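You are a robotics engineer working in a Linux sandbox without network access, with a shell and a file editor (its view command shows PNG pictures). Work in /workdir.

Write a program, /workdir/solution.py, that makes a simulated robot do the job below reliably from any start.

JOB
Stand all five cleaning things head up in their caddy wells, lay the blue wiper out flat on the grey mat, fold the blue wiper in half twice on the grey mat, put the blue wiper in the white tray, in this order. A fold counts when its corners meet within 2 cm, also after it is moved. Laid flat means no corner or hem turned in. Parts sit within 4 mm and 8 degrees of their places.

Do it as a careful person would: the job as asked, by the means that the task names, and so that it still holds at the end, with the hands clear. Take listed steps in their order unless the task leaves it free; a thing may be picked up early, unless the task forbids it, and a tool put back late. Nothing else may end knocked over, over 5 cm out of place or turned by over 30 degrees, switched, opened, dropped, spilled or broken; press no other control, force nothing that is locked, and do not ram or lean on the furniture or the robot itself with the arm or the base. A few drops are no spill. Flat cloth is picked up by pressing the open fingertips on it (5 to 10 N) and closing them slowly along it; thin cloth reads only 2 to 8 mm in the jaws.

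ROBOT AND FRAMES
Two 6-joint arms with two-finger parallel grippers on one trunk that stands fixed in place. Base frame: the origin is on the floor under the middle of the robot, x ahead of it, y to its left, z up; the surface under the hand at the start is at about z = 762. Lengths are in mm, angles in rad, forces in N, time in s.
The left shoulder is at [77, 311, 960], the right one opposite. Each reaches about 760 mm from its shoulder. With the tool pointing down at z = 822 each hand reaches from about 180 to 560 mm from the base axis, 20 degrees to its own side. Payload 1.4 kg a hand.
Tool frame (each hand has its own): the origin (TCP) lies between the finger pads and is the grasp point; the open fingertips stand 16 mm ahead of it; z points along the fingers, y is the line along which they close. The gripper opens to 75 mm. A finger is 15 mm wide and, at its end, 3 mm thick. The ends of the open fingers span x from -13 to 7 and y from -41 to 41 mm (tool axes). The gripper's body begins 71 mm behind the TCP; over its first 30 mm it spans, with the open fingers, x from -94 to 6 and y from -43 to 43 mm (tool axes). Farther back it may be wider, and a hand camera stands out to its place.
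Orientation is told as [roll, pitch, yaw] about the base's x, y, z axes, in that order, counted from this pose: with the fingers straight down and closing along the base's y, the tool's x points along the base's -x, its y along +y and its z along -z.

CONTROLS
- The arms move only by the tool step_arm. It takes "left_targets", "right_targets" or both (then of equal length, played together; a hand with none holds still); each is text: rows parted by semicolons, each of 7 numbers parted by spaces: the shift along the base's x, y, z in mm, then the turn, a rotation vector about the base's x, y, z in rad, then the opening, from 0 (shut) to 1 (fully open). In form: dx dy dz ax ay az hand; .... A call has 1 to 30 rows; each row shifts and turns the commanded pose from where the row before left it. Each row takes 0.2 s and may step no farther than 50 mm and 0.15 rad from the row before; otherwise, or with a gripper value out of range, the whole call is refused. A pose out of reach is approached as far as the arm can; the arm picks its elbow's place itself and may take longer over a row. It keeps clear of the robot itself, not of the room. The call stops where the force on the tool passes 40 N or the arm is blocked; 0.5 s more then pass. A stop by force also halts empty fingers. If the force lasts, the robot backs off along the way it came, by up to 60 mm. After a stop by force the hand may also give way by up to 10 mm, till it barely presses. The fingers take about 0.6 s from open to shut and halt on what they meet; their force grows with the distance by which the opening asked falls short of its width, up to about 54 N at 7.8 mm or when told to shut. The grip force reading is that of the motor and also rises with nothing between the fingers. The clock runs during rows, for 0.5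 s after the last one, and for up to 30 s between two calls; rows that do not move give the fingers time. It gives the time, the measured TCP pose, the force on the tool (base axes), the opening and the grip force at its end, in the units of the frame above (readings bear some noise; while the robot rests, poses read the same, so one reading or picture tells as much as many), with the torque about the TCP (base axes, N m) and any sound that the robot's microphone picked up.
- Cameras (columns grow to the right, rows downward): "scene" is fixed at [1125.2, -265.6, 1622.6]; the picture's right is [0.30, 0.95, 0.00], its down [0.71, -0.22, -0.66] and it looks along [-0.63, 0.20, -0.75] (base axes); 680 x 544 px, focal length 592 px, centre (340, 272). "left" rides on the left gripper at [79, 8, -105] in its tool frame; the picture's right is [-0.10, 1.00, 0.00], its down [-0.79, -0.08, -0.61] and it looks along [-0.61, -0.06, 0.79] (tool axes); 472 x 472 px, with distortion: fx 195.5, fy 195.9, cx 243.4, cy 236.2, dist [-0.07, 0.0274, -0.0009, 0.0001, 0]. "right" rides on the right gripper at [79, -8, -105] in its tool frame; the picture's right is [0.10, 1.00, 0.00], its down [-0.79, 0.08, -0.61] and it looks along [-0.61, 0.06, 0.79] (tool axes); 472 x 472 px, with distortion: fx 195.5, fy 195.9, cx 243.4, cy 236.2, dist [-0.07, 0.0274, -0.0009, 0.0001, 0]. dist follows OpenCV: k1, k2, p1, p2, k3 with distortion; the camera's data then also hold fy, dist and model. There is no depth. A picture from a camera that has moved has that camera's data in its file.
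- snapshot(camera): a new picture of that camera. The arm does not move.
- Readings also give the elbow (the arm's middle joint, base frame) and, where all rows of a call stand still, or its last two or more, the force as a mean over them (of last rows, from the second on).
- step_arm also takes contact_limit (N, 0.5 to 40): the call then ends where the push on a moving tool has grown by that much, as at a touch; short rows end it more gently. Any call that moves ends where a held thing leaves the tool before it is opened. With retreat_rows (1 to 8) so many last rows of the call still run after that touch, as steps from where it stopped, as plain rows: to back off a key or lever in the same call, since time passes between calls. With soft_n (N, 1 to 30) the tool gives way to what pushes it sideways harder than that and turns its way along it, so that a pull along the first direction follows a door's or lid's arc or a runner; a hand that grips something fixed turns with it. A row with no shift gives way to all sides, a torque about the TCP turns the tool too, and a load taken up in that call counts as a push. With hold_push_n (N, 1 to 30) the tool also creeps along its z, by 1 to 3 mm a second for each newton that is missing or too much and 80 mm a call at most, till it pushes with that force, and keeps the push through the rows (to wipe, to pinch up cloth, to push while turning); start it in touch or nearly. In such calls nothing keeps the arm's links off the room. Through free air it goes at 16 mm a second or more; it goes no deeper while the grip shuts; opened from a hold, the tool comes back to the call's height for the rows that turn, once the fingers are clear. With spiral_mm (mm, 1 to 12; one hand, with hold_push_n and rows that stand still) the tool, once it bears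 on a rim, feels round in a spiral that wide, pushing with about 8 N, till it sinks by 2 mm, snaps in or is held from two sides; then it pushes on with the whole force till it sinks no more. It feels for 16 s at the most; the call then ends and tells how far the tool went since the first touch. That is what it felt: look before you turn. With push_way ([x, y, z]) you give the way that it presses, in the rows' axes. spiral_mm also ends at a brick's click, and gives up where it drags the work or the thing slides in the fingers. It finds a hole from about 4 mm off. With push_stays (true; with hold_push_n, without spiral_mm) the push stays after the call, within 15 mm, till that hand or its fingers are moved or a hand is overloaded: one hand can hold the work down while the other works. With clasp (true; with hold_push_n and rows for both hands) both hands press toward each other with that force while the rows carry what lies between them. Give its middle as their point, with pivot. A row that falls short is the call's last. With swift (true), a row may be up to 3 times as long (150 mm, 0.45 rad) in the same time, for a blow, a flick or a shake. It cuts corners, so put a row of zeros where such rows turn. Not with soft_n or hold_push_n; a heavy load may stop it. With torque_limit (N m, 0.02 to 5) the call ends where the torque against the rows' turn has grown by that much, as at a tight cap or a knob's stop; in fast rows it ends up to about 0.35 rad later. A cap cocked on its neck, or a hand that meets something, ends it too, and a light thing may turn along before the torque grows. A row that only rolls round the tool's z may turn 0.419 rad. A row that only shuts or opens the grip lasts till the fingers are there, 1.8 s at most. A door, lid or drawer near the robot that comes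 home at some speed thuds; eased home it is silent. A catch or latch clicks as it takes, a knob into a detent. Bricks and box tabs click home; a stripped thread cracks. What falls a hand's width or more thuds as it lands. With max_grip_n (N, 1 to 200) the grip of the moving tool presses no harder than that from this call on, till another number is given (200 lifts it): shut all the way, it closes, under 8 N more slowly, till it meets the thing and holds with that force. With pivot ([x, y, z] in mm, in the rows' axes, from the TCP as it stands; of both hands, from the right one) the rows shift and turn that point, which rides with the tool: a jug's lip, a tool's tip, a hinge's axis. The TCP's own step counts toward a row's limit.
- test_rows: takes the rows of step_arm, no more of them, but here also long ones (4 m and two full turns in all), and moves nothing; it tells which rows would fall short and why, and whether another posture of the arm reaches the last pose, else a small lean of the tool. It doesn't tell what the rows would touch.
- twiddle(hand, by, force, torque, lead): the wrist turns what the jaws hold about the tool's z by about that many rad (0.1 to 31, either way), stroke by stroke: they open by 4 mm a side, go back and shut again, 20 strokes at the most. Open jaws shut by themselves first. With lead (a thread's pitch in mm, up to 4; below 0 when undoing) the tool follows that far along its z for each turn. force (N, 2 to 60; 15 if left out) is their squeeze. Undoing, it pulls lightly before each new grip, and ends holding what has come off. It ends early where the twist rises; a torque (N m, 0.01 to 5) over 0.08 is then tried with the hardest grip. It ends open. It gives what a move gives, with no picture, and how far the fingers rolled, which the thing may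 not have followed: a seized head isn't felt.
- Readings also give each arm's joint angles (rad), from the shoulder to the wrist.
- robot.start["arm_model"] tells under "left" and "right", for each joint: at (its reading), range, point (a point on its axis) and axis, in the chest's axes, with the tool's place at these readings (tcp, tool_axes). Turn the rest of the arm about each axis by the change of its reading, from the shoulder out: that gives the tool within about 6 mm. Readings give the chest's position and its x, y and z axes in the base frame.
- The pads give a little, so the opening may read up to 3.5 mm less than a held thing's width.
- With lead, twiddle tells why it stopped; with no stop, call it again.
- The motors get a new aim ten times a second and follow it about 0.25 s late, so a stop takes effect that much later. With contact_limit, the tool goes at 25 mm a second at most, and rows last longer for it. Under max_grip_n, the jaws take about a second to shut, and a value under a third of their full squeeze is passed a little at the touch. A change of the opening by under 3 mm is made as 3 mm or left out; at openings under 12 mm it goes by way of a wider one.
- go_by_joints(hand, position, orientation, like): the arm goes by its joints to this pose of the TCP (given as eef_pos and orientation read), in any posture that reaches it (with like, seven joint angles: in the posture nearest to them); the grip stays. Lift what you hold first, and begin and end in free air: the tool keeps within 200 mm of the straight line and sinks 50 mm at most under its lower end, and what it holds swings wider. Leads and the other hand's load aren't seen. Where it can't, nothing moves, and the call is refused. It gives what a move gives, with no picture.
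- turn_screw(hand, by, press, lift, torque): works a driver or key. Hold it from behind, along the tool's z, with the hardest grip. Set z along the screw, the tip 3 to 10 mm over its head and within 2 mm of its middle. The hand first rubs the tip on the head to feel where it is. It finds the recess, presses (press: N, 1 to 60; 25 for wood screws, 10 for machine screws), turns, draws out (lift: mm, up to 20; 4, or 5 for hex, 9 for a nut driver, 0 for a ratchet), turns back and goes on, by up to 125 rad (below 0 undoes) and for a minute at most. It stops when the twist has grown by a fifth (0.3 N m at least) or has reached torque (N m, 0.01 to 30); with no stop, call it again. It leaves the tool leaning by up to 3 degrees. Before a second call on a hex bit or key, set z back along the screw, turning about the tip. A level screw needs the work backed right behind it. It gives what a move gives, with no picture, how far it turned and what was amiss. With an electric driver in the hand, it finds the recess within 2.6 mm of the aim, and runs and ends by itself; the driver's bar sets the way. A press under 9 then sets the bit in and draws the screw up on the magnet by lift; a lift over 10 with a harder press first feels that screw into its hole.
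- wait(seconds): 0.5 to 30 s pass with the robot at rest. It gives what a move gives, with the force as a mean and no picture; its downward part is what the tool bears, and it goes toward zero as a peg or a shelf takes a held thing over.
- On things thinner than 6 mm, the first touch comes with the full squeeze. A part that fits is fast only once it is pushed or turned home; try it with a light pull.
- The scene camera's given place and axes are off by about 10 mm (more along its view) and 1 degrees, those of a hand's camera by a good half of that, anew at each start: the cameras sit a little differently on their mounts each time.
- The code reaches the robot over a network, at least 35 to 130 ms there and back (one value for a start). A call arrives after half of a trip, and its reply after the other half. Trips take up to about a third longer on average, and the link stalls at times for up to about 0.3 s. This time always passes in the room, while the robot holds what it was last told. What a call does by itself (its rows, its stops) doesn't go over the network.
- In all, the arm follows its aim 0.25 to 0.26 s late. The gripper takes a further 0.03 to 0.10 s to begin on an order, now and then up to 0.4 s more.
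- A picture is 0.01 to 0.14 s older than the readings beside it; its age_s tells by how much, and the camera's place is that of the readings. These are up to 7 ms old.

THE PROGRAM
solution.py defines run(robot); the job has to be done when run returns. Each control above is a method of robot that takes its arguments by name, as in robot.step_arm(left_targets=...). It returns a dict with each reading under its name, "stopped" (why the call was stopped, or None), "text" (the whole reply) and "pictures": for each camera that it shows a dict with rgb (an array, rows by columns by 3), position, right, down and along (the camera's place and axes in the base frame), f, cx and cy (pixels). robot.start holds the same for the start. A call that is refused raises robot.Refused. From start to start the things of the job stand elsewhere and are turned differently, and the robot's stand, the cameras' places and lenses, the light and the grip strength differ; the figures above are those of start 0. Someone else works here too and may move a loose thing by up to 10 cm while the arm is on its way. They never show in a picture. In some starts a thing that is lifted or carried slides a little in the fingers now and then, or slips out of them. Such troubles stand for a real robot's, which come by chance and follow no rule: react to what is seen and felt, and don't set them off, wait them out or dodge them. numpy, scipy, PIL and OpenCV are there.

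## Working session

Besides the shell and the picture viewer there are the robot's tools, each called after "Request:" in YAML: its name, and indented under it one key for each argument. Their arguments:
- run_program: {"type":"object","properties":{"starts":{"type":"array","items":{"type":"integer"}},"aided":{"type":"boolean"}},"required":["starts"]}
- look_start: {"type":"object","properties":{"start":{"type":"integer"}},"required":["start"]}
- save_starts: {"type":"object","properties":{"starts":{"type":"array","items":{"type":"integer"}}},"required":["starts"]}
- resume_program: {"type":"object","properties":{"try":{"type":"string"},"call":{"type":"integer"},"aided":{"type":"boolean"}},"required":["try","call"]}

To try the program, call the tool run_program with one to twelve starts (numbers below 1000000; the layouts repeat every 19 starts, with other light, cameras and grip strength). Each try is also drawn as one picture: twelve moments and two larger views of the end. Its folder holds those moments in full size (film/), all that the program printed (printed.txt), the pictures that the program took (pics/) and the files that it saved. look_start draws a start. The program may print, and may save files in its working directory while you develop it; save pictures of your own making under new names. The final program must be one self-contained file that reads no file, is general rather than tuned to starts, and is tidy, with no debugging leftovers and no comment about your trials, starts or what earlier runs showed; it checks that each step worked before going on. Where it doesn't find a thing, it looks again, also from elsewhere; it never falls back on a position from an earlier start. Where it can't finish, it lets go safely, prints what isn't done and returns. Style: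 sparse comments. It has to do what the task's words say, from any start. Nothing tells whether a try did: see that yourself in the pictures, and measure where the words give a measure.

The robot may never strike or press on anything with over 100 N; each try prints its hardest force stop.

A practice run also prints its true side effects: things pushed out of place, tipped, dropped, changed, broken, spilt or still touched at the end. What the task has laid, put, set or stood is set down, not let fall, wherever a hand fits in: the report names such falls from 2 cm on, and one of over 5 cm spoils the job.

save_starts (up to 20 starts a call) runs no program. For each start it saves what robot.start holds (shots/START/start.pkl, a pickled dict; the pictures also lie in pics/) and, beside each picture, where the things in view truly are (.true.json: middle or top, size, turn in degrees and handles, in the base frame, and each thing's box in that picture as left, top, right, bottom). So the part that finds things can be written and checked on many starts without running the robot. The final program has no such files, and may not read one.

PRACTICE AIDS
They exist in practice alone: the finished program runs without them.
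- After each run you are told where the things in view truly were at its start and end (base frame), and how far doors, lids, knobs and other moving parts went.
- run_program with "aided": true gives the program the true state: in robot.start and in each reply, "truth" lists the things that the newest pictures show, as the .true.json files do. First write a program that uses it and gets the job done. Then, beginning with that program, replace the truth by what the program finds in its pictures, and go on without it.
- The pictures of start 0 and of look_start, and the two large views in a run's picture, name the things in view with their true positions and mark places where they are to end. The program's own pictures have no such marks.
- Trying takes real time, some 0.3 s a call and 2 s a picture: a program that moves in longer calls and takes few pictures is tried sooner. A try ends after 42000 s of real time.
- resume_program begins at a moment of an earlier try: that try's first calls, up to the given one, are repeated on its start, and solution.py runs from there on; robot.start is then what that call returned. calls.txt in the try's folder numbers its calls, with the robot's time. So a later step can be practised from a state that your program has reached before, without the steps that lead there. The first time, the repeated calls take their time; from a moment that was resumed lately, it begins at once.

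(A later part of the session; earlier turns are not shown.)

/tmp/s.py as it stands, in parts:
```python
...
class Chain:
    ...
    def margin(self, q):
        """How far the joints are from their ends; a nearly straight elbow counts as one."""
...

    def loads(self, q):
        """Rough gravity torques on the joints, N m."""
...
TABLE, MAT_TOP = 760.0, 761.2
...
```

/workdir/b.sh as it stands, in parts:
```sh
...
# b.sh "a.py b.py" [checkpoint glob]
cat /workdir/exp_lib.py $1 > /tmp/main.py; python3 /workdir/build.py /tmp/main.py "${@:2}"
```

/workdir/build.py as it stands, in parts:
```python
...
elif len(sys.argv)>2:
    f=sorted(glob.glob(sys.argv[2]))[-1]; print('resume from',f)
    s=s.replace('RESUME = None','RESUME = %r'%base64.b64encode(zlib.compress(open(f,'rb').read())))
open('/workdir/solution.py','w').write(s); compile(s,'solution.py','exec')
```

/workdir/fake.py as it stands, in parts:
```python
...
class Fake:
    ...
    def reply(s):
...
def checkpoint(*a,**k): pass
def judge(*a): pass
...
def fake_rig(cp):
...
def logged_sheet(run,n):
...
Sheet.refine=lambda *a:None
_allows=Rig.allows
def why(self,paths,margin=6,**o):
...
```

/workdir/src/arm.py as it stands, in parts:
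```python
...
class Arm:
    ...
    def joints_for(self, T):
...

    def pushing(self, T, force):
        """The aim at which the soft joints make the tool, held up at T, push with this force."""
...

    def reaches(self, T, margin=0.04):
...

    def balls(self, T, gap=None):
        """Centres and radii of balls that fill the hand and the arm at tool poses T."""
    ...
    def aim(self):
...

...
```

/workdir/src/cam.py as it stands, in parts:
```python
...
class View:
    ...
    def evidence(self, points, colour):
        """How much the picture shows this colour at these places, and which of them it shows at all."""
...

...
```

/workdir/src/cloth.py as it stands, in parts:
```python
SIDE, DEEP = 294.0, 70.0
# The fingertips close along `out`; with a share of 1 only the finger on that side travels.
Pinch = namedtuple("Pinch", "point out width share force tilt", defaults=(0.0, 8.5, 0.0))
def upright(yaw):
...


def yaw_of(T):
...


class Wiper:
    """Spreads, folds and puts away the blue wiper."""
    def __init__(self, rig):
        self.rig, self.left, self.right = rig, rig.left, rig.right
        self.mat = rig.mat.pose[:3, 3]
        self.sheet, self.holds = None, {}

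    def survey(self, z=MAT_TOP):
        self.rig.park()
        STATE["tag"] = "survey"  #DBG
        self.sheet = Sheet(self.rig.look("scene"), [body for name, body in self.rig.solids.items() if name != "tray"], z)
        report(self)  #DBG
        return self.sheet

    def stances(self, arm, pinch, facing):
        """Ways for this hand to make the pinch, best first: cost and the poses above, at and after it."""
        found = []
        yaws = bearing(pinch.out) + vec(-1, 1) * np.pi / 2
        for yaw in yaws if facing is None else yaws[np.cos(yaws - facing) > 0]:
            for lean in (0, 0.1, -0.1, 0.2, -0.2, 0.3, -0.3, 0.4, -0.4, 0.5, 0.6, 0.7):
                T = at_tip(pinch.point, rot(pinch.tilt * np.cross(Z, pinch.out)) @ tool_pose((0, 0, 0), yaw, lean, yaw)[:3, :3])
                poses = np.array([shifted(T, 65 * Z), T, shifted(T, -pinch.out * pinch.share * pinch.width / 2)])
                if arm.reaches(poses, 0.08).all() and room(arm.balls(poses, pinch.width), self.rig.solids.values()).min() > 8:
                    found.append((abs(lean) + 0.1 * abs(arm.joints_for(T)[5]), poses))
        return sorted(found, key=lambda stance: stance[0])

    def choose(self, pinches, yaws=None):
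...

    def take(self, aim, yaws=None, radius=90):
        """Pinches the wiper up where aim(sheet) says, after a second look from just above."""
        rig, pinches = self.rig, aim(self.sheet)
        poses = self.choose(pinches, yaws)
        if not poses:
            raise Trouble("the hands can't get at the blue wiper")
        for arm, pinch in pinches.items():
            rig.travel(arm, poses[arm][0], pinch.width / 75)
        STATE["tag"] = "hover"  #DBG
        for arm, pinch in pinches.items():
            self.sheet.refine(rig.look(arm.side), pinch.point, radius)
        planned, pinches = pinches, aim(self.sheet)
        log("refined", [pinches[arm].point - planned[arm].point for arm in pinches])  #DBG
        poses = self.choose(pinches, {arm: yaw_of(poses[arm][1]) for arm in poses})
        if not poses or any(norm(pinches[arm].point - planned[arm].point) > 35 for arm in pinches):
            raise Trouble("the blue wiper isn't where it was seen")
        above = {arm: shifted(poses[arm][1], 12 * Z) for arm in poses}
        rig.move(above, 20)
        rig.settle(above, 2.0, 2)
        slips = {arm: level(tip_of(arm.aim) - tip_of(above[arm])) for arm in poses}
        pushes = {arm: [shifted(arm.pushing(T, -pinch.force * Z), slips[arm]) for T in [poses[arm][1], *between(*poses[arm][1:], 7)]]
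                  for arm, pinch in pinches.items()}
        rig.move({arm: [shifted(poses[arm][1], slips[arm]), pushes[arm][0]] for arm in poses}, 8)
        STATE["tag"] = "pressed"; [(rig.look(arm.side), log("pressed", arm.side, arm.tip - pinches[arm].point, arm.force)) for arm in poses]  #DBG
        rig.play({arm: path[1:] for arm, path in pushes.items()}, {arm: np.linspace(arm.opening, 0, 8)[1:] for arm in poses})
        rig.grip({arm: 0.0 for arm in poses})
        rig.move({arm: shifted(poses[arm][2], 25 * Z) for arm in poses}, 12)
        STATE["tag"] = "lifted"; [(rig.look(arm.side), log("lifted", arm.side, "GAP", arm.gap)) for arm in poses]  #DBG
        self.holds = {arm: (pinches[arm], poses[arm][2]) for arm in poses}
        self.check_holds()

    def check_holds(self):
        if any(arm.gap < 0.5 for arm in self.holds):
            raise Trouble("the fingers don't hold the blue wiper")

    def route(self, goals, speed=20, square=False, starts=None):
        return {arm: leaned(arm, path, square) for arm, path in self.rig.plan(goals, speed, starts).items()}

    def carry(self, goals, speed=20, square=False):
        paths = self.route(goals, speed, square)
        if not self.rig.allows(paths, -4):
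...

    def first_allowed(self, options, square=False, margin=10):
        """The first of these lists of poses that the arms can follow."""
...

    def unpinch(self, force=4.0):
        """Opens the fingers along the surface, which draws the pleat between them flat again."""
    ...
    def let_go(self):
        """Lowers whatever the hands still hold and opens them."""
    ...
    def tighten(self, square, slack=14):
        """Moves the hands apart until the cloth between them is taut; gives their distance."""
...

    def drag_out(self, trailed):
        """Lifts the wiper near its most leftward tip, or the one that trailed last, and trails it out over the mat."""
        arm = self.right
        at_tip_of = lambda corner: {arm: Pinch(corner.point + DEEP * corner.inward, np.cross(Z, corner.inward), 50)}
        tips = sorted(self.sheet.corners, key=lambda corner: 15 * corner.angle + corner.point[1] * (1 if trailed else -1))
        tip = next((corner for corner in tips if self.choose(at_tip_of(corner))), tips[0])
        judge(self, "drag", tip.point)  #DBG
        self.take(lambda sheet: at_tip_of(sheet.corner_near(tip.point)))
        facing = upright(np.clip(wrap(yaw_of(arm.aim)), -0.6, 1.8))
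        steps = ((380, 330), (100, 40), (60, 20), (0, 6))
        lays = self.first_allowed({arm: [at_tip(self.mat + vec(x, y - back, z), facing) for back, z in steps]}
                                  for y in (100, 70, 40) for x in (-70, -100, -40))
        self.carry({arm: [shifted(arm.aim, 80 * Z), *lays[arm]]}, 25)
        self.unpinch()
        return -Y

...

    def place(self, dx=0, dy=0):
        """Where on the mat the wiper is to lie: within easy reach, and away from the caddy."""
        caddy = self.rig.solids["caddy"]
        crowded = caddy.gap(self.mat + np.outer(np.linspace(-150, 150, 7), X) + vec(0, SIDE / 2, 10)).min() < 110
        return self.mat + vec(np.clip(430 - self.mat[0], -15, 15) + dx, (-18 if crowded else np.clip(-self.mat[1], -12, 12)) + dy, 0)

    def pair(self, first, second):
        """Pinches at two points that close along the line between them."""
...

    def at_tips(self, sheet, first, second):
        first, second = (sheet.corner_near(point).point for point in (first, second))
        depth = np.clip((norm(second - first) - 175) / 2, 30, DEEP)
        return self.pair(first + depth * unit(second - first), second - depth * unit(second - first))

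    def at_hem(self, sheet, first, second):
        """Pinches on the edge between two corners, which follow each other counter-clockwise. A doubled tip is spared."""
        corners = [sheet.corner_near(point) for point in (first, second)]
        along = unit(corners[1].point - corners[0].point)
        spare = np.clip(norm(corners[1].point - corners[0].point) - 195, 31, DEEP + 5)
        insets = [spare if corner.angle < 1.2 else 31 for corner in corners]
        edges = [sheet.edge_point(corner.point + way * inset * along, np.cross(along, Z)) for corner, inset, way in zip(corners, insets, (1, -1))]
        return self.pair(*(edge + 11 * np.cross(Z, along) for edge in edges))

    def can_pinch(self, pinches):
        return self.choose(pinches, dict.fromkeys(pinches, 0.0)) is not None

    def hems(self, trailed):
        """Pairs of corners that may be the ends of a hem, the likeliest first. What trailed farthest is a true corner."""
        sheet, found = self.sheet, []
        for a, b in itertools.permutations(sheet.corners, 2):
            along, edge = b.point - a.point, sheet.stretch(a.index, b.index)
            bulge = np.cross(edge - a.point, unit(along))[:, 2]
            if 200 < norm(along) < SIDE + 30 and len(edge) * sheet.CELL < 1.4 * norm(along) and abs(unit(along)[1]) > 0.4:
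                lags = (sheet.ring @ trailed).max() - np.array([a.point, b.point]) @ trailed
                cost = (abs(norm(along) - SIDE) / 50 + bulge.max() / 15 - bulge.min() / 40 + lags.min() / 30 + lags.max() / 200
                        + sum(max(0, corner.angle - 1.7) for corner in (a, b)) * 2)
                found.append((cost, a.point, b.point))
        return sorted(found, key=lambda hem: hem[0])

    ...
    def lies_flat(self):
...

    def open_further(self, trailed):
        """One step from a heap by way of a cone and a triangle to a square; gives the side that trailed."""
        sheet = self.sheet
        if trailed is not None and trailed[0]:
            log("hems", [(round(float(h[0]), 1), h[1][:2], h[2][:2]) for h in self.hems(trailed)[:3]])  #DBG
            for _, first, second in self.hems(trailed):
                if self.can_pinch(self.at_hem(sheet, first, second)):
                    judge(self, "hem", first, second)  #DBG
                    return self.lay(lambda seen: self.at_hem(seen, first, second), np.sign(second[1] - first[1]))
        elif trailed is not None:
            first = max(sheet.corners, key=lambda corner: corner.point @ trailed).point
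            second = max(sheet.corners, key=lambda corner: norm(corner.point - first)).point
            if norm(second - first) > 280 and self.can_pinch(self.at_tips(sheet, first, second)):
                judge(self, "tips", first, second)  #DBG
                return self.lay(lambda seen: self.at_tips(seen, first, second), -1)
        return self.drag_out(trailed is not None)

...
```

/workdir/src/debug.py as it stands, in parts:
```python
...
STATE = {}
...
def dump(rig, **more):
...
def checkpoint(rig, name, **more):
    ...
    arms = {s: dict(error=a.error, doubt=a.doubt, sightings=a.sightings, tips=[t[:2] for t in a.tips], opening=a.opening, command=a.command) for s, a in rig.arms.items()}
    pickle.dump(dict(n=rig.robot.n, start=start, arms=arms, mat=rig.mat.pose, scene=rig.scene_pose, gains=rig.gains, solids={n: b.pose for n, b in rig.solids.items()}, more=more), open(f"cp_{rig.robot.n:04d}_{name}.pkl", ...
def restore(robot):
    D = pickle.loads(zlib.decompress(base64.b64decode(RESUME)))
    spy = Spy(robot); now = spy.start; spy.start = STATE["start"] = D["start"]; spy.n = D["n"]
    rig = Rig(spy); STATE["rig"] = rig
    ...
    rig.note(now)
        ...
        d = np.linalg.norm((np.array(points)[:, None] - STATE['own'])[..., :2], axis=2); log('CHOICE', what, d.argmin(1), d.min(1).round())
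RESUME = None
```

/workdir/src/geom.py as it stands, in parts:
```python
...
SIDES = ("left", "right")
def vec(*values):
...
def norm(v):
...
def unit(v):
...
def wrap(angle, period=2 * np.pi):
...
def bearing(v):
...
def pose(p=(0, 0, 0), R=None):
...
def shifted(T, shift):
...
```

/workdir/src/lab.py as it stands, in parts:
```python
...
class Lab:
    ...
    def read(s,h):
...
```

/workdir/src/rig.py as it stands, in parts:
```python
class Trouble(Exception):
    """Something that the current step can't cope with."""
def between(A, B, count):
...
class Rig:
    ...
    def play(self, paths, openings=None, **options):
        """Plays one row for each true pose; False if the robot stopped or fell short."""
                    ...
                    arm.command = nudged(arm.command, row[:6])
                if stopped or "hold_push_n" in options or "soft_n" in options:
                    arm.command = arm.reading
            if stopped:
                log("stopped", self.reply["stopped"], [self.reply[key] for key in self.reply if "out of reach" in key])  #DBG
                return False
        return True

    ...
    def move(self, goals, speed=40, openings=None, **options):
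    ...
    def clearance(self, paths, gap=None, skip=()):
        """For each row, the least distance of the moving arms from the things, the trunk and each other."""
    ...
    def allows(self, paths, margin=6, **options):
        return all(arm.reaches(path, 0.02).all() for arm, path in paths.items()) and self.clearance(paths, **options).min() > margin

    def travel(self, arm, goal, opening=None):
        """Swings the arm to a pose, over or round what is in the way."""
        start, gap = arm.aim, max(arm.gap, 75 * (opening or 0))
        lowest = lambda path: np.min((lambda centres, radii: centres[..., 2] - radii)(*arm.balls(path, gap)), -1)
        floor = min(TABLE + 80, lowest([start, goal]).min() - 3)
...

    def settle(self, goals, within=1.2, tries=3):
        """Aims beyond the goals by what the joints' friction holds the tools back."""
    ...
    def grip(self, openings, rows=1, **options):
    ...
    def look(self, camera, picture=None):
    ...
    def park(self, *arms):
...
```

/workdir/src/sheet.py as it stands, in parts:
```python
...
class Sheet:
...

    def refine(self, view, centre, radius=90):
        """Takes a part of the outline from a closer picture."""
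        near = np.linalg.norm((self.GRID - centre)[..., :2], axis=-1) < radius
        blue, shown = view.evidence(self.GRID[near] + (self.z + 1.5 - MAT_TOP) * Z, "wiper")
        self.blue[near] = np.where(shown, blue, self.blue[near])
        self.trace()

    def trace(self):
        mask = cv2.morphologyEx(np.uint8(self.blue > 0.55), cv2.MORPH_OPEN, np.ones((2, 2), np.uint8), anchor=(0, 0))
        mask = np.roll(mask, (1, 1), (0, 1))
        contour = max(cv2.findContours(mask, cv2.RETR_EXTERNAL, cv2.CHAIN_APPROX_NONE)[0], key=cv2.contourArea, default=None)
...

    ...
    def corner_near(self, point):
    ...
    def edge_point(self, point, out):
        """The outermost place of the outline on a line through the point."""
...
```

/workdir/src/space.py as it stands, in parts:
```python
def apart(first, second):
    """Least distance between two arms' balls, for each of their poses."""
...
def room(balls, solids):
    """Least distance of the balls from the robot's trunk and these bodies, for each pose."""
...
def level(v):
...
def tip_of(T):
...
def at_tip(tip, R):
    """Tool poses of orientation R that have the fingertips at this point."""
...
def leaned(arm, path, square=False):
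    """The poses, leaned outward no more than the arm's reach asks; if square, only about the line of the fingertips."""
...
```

View /workdir/v/a.png

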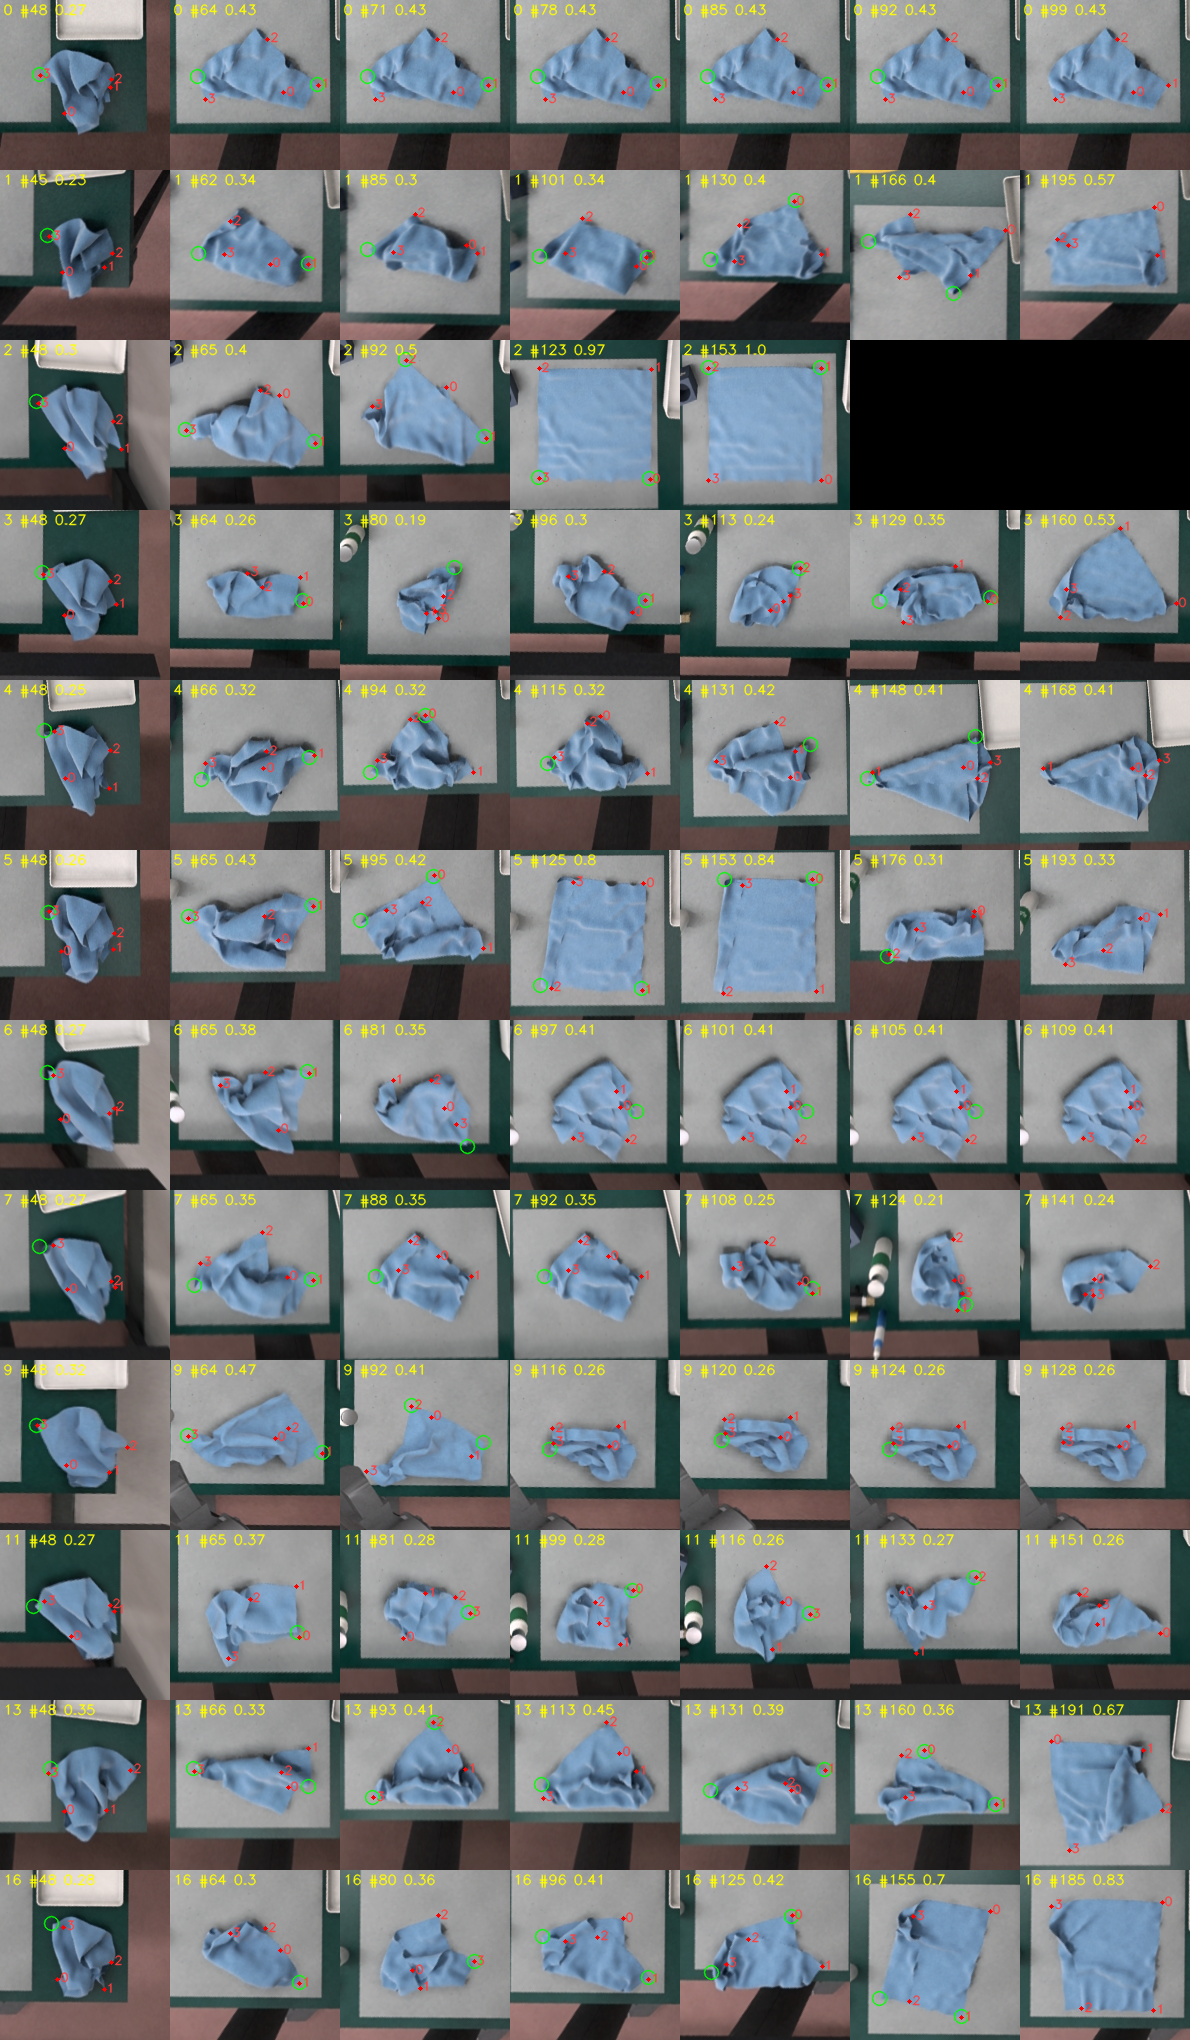

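```bash
cd /workdir
grep SURVEY runs/036_start2/dbg.txt | cut -c1-200
python3 - <<'E'
s=open('/workdir/src/rig.py').read()
s=s.replace('''        return all(arm.reaches(path, 0.02).all() for arm, path in paths.items()) and self.clearance(paths, **options).min() > margin
''','''        STATE["asked"] = (self, paths, options)  #DBG
        return all(arm.reaches(path, 0.02).all() for arm, path in paths.items()) and self.clearance(paths, **options).min() > margin
''')
s=s.replace('''                if stopped or "hold_push_n" in options or "soft_n" in options:
                    arm.command = arm.reading
''','''                if stopped or "hold_push_n" in options or "soft_n" in options:
                    arm.command = arm.reading
                if stopped and np.ptp(grips[arm]):
                    arm.opening = min(1.0, arm.gap / 75)
''')
s=s.replace('''        start, gap = arm.aim, max(arm.gap, 75 * (opening or 0))
''','''        if arm.tip[2] < TABLE + 35:
            self.play({arm: leaned(arm, between(arm.aim, shifted(arm.aim, 60 * Z), 3))})
        start, gap = arm.aim, max(arm.gap, 75 * (opening or 0))
''')
open('/workdir/src/rig.py','w').write(s)

s=open('/workdir/src/debug.py').read()
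s=s.replace('RESUME = None','''def why():
    if 'asked' not in STATE: return ''
    rig, paths, o = STATE['asked']; b = {a: a.balls(np.array(paths[a]) if a in paths else [a.aim], o.get('gap')) for a in rig.arms.values()}; out = []
    for a, p in paths.items():
        q = a.joints_for(np.array(p)); m = a.chain.margin(q); j = np.minimum(q - a.chain.range[:, 0] - vec(0, 0, .25, 0, .1, 0), a.chain.range[:, 1] - q)[m.argmin()].argmin()
        near = min((room(b[a], [s]).min(), n) for n, s in rig.solids.items())
        out.append('%s reach %.2f %d/%d j%d beam %.0f room %.0f %s' % (a.side[0], m.min(), m.argmin(), len(m), j, room(b[a], []).min(), *near))
    return '; '.join(out) + ' apart %.0f' % apart(*b.values()).min()
RESUME = None''')
s=s.replace('''    D = pickle.loads(zlib.decompress(base64.b64decode(RESUME)))
''','''    Ds = [pickle.loads(zlib.decompress(base64.b64decode(r))) for r in RESUME]
    D = min(Ds, key=lambda D: sum(norm(np.array(D['start']['arm_model'][s]['tcp']) * 0 + D['arms'][s]['command'][:3, 3] - robot.start[s + '_eef_pos']) for s in SIDES) + 10 * abs(D.get('t', 0) - robot.start['t']))
''')
s=s.replace("pickle.dump(dict(n=rig.robot.n, start=start,","pickle.dump(dict(n=rig.robot.n, t=rig.reply.get('t', 0), start=start,")
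open('/workdir/src/debug.py','w').write(s)
s=open('/workdir/build.py').read()
s=s.replace("""    f=sorted(glob.glob(sys.argv[2]))[-1]; print('resume from',f)
    s=s.replace('RESUME = None','RESUME = %r'%base64.b64encode(zlib.compress(open(f,'rb').read())))""","""    fs=[sorted(glob.glob(g))[-1] for g in sys.argv[2:]]; print('resume from',fs)
    s=s.replace('RESUME = None','RESUME = %r'%[base64.b64encode(zlib.compress(open(f,'rb').read())) for f in fs])""")
open('/workdir/build.py','w').write(s)

s=open('/workdir/src/sheet.py').read()
old=s[s.index('    def refine(self'):s.index('    def trace(self')]
new='''    def refine(self, view, centre, radius=90):
        """Takes a part of the outline from a closer picture; what stands up is cut back by both pictures."""
        near = np.linalg.norm((self.GRID - centre)[..., :2], axis=-1) < radius
        blue, shown = view.evidence(self.GRID[near] + (self.z + 1.5 - MAT_TOP) * Z, "wiper")
        if shown[self.blue[near] > 0.5].any() and blue[shown & (self.blue[near] > 0.5)].mean() < 0.4:
            raise Trouble("the blue wiper isn't where it was seen")
        self.blue[near] = np.where(shown, np.minimum(blue, ndimage.maximum_filter(self.blue, 9)[near]), self.blue[near])
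        self.trace()

'''
s=s.replace(old,new); open('/workdir/src/sheet.py','w').write(s)

s=open('/workdir/src/cloth.py').read()
s=s.replace('SIDE, DEEP = 294.0, 70.0\n','SIDE = 294.0\n')
s=s.replace('''        self.rig.park()
        STATE["tag"] = "survey"''','''        self.rig.park(*(arm for arm in self.rig.arms.values() if arm not in self.holds))
        STATE["tag"] = "survey"''')
s=s.replace('''                if arm.reaches(poses, 0.08).all() and room''','''                if arm.reaches(poses, 0.08).all() and arm.reaches(arm.pushing(T, -pinch.force * Z), 0) and room''')
old=s[s.index('    def take(self'):s.index('    def check_holds')]
new='''    def take(self, aim, yaws=None, radius=90):
        """Pinches the wiper up where aim(sheet) says, after a second look from just above."""
        rig, pinches = self.rig, aim(self.sheet)
        poses = self.choose(pinches, yaws)
        for _ in range(3):
            if not poses:
                raise Trouble("the hands can't get at the blue wiper")
            for arm, pinch in pinches.items():
                rig.travel(arm, poses[arm][0], pinch.width / 75)
            STATE["tag"] = "hover"  #DBG
            for arm, pinch in pinches.items():
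                self.sheet.refine(rig.look(arm.side), pinch.point, radius)
            planned, pinches = pinches, aim(self.sheet)
            log("refined", [pinches[arm].point - planned[arm].point for arm in pinches])  #DBG
            poses = self.choose(pinches, {arm: yaw_of(poses[arm][1]) for arm in poses})
            if poses and all(norm(pinches[arm].point - planned[arm].point) < 25 for arm in pinches):
                return self.pinch(pinches, poses)
        raise Trouble("the blue wiper isn't where it was seen")

    def pinch(self, pinches, poses):
        rig = self.rig
        above = {arm: shifted(poses[arm][1], 12 * Z) for arm in poses}
        rig.move(above, 20)
        rig.settle(above, 2.0, 2)
        lags = {arm: level(tip_of(arm.aim) - tip_of(above[arm])) for arm in poses}
        pushes = {arm: [shifted(arm.pushing(T, -pinch.force * Z), lags[arm]) for T in [poses[arm][1], *between(*poses[arm][1:], 7)]]
                  for arm, pinch in pinches.items()}
        self.holds.update({arm: (pinches[arm], poses[arm][2]) for arm in poses})
        rig.move({arm: [shifted(poses[arm][1], lags[arm]), pushes[arm][0]] for arm in poses}, 8)
        STATE["tag"] = "pressed"; [(rig.look(arm.side), log("pressed", arm.side, arm.tip - pinches[arm].point, arm.force)) for arm in poses]  #DBG
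        for rows in (7, 2, 2):
            closing = {arm: np.linspace(arm.opening, 0, rows + 1)[1:] for arm in poses}
            if rig.play({arm: path[-rows:] for arm, path in pushes.items()}, closing):
                break
        rig.grip({arm: 0.0 for arm in poses})
        rig.move({arm: shifted(poses[arm][2], 25 * Z) for arm in poses}, 12)
        STATE["tag"] = "lifted"; [(rig.look(arm.side), log("lifted", arm.side, "GAP", arm.gap)) for arm in poses]  #DBG
        self.check_holds()

'''
s=s.replace(old,new)
old=s[s.index('    def drag_out(self'):s.index('    def place(self')]
new='''    @staticmethod
    def at_corner(corner):
        return Pinch(corner.point + 34 * corner.inward, np.cross(Z, corner.inward), 50)

    def trail_out(self):
        """Lifts the wiper by a tip with the right hand and trails it to the right; the corner opposite lies bare at the left."""
        arm = self.right
        tips = sorted(self.sheet.corners, key=lambda corner: 25 * corner.angle - corner.point[1] + self.random.normal(0, self.doubt))
        for tip in tips:
            yaws = {arm: bearing(-tip.inward)}
            if self.choose({arm: self.at_corner(tip)}, yaws):
                break
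        judge(self, "drag", tip.point)  #DBG
        self.take(lambda sheet: {arm: self.at_corner(sheet.corner_near(tip.point))}, yaws)
        first = min(self.mat[1] + 110, 120)
        steps = ((-160, 370, 0.0), (0, 370, -0.5), (-60, 320, -0.7), (-340, 40, -1.2), (-380, 20, -1.2), (-440, 12, -1.2))
        trail = self.first_allowed({arm: [arm.aim, shifted(arm.aim, 120 * Z)]
                                    + [at_tip(vec(self.mat[0] - back, first - less + y, MAT_TOP + z), upright(yaw)) for y, z, yaw in steps]}
                                   for less in (0, 30, 60) for back in (80, 110, 50))
        self.carry(trail, 25)

    def lay(self, way, yaws, square):
        """Hangs the wiper taut between the hands and draws it down on the mat, going ahead (1) or back (-1)."""
        poses = lambda spots, span: {arm: [at_tip(spot + arm.sign * span / 2 * Y, upright(yaws[arm])) for spot in spots] for arm in yaws}
        span, middle = norm(self.left.tip - self.right.tip), vec(400, self.mat[1] - 15, MAT_TOP)
        rises = (poses([middle + vec(dx, 0, z), middle + 320 * Z], span) for z in (200, 120) for dx in (0, 50, -50))
        rise = self.first_allowed(({arm: [arm.aim, shifted(arm.aim, 50 * Z), *path] for arm, path in rise.items()} for rise in rises), square, 0)
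        self.carry(rise, 25, square)
        span = self.tighten(square)
        STATE["tag"] = "hang"; self.rig.look("scene")  #DBG
        shifts = ((0, 0), (15, 0), (-15, 0), (0, -15), (30, 0), (-30, 0), (-15, -25), (15, -25), (0, -50))
        steps = lambda drag: ((SIDE + drag, SIDE + 12), (drag + 20, 40), (drag - 20, 20), (0, 6))
        lays = self.first_allowed((poses([self.place(dx, dy) + vec(way * (SIDE / 2 - 10 - back), 0, z) for back, z in steps(drag)], span)
                                   for drag in (80, 55) for dx, dy in shifts), square, 5)
        self.carry(lays, 20, square)
        STATE["tag"] = "down"; self.rig.look("scene")  #DBG
        self.unpinch()

    def lay_triangle(self):
        """Hangs the wiper by opposite corners, which lays it doubled with a third corner bare."""
        self.trail_out()
        tip = max(self.survey().corners, key=lambda corner: corner.point[1] - 15 * corner.angle)
        judge(self, "tip", tip.point)  #DBG
        self.take(lambda sheet: {self.left: self.at_corner(sheet.corner_near(tip.point))})
        turn = np.pi / 2 - bearing(self.left.tip - self.right.tip)
        self.lay(-1, {self.right: -1.1, self.left: np.clip(wrap(yaw_of(self.left.aim) + turn), -1.9, 1.1)}, False)

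'''
s=s.replace(old,new)
old=s[s.index('    def at_tips(self'):s.index('    def can_pinch(self')]
new='''    def at_hem(self, sheet, first, second):
        """Pinches on the edge between two corners, which follow each other counter-clockwise."""
        first, second = (sheet.corner_near(point).point for point in (first, second))
        along = unit(second - first)
        edges = [sheet.edge_point(point, np.cross(along, Z)) for point in (first + 31 * along, second - 31 * along)]
        return self.pair(*(edge + 11 * np.cross(Z, along) for edge in edges))

'''
s=s.replace(old,new)
old=s[s.index('    def open_further(self'):]
new='''    def lay_square(self, trailed, doubled):
        """Lays the wiper by the hem that trailed; gives the side that trails now."""
        log("hems", [(round(float(h[0]), 1), h[1][:2], h[2][:2]) for h in self.hems(trailed, doubled)[:3]])  #DBG
        for _, first, second in self.hems(trailed, doubled):
            if self.can_pinch(self.at_hem(self.sheet, first, second)):
                judge(self, "hem", first, second)  #DBG
                yaws = {self.right: 0.0, self.left: 0.0}
                self.take(lambda sheet: self.at_hem(sheet, first, second), yaws)
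                way = np.sign(second[1] - first[1])
                self.lay(way, yaws, True)
                return -way * X
        return None

    def spread(self, trailed=None, lays=0):
        for _ in range(STATE.get("steps", 6)):
            self.survey()
            if self.lies_flat() and not STATE.get("go on"):
                return
            checkpoint(self.rig, "spread", trailed=trailed, lays=lays)  #DBG
            try:
                if trailed is None or lays > 3:
                    self.lay_triangle()
                    trailed, lays = X, 0
                else:
                    trailed, lays = self.lay_square(trailed, not lays), lays + 1
            except Trouble as trouble:
                log("TROUBLE", trouble, why())  #DBG
                trailed = None if self.holds else trailed
                self.let_go()
            self.doubt = 60
        self.survey()
        raise Trouble("the blue wiper could not be laid flat")
'''
s=s.replace(old,new)
s=s.replace("def hems(self, trailed):","def hems(self, trailed, doubled):")
s=s.replace('''                        + sum(max(0, corner.angle - 1.7) for corner in (a, b)) * 2)''','''                        + sum(max(0, corner.angle - 1.7) for corner in (a, b)) * 2 + doubled * (along[0] > 0))''')
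s=s.replace('''        self.sheet, self.holds = None, {}
''','''        self.sheet, self.holds = None, {}
        self.random, self.doubt = np.random.default_rng(0), 0
''')
open('/workdir/src/cloth.py','w').write(s)
s=open('/workdir/fake.py').read()
s=s[:s.index('_allows=')]
open('/workdir/fake.py','w').write(s)
E
cat > an2.py <<'E'
exec(open('fake.py').read())
log=lambda *a:None
for st in (0,1,2,3,4,5,6,7,9,11,13,16):
    run=f'runs/036_start{st}'; cp=sorted(glob.glob(run+'/cp*spread.pkl'))[0]; rig,D=fake_rig(cp); w=Wiper(rig); w.sheet=logged_sheet(run,D['n']); rig.robot.taut=330
    def sv(z=0):
        t=w.right.tip; S=w.sheet; G=S.GRID-t; S.blue=np.float32((G[...,1]>0)&(np.abs(G[...,0])<np.minimum(G[...,1]*.3,375-G[...,1]))); S.trace(); return S
    w.survey=sv
    try: w.lay_triangle(); rig.park(); print(st,rig.mat.pose[:2,3].round(),'ok',round(rig.robot.t))
    except Trouble as t: print(st,rig.mat.pose[:2,3].round(),'TROUBLE',t,why())
E
python3 an2.py
```

```text
[76 #48] SURVEY open 0.3 area 0.36 misfit [155.5  18.3] quad [139. 158. 171. 258.] D [135. 146. 134.  54. 214. 189.] z [-0. 27. 11. -0.] top 823.0
[109 #65] SURVEY open 0.4 area 0.44 misfit [185.5  29. ] quad [323. 108. 178. 253.] D [151.  52. 261. 195. 338. 220.] z [2. 5. 2. 2.] top 799.0
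[152 #92] SURVEY open 0.5 area 0.53 misfit [200.7  45.9] quad [292.  93. 287. 235.] D [169. 125. 199. 290. 308. 147.] z [5. 4. 2. 4.] top 793.0
[200 #123] SURVEY open 0.97 area 0.98 misfit [8.  4.9] quad [288. 288. 294. 286.] D [288. 409. 289. 292. 408. 286.] z [2. 3. 2. 2.] top 770.0
[244 #153] SURVEY open 1.0 area 1.00 misfit [3.8 7.7] quad [290. 295. 292. 293.] D [294. 414. 293. 294. 414. 291.] z [2. 4. 2. 2.] top 770.0
0 [463. -21.] ok 61
1 [453. -95.] ok 60
2 [413. -52.] ok 57
3 [405.  73.] ok 57
4 [511.  46.] ok 57
5 [507.  10.] ok 58
6 [414.  -9.] ok 57
7 [398. 108.] ok 57
9 [466.  90.] ok 58
11 [407.   2.] ok 59
13 [505.  11.] ok 57
16 [ 499. -101.] ok 57
```

```bash
cd /workdir && ls && wc -l src/*.py exp_*.py
```

```text
an1.py
an2.py
b.sh
build.py
cal.pkl
close.pkl
dev.py
exp_a.py
exp_lib.py
fake.py
mont.py
old
parts.txt
pics
runs
sh.py
shots
show.py
solution.py
src
start0
sv.py
v
  143 src/arm.py
  115 src/cam.py
  269 src/cloth.py
   75 src/debug.py
   78 src/geom.py
   86 src/kin.py
   32 src/lab.py
   37 src/models.py
  254 src/rig.py
  167 src/shape.py
   95 src/sheet.py
   51 src/space.py
    3 exp_a.py
   27 exp_lib.py
 1432 total
```

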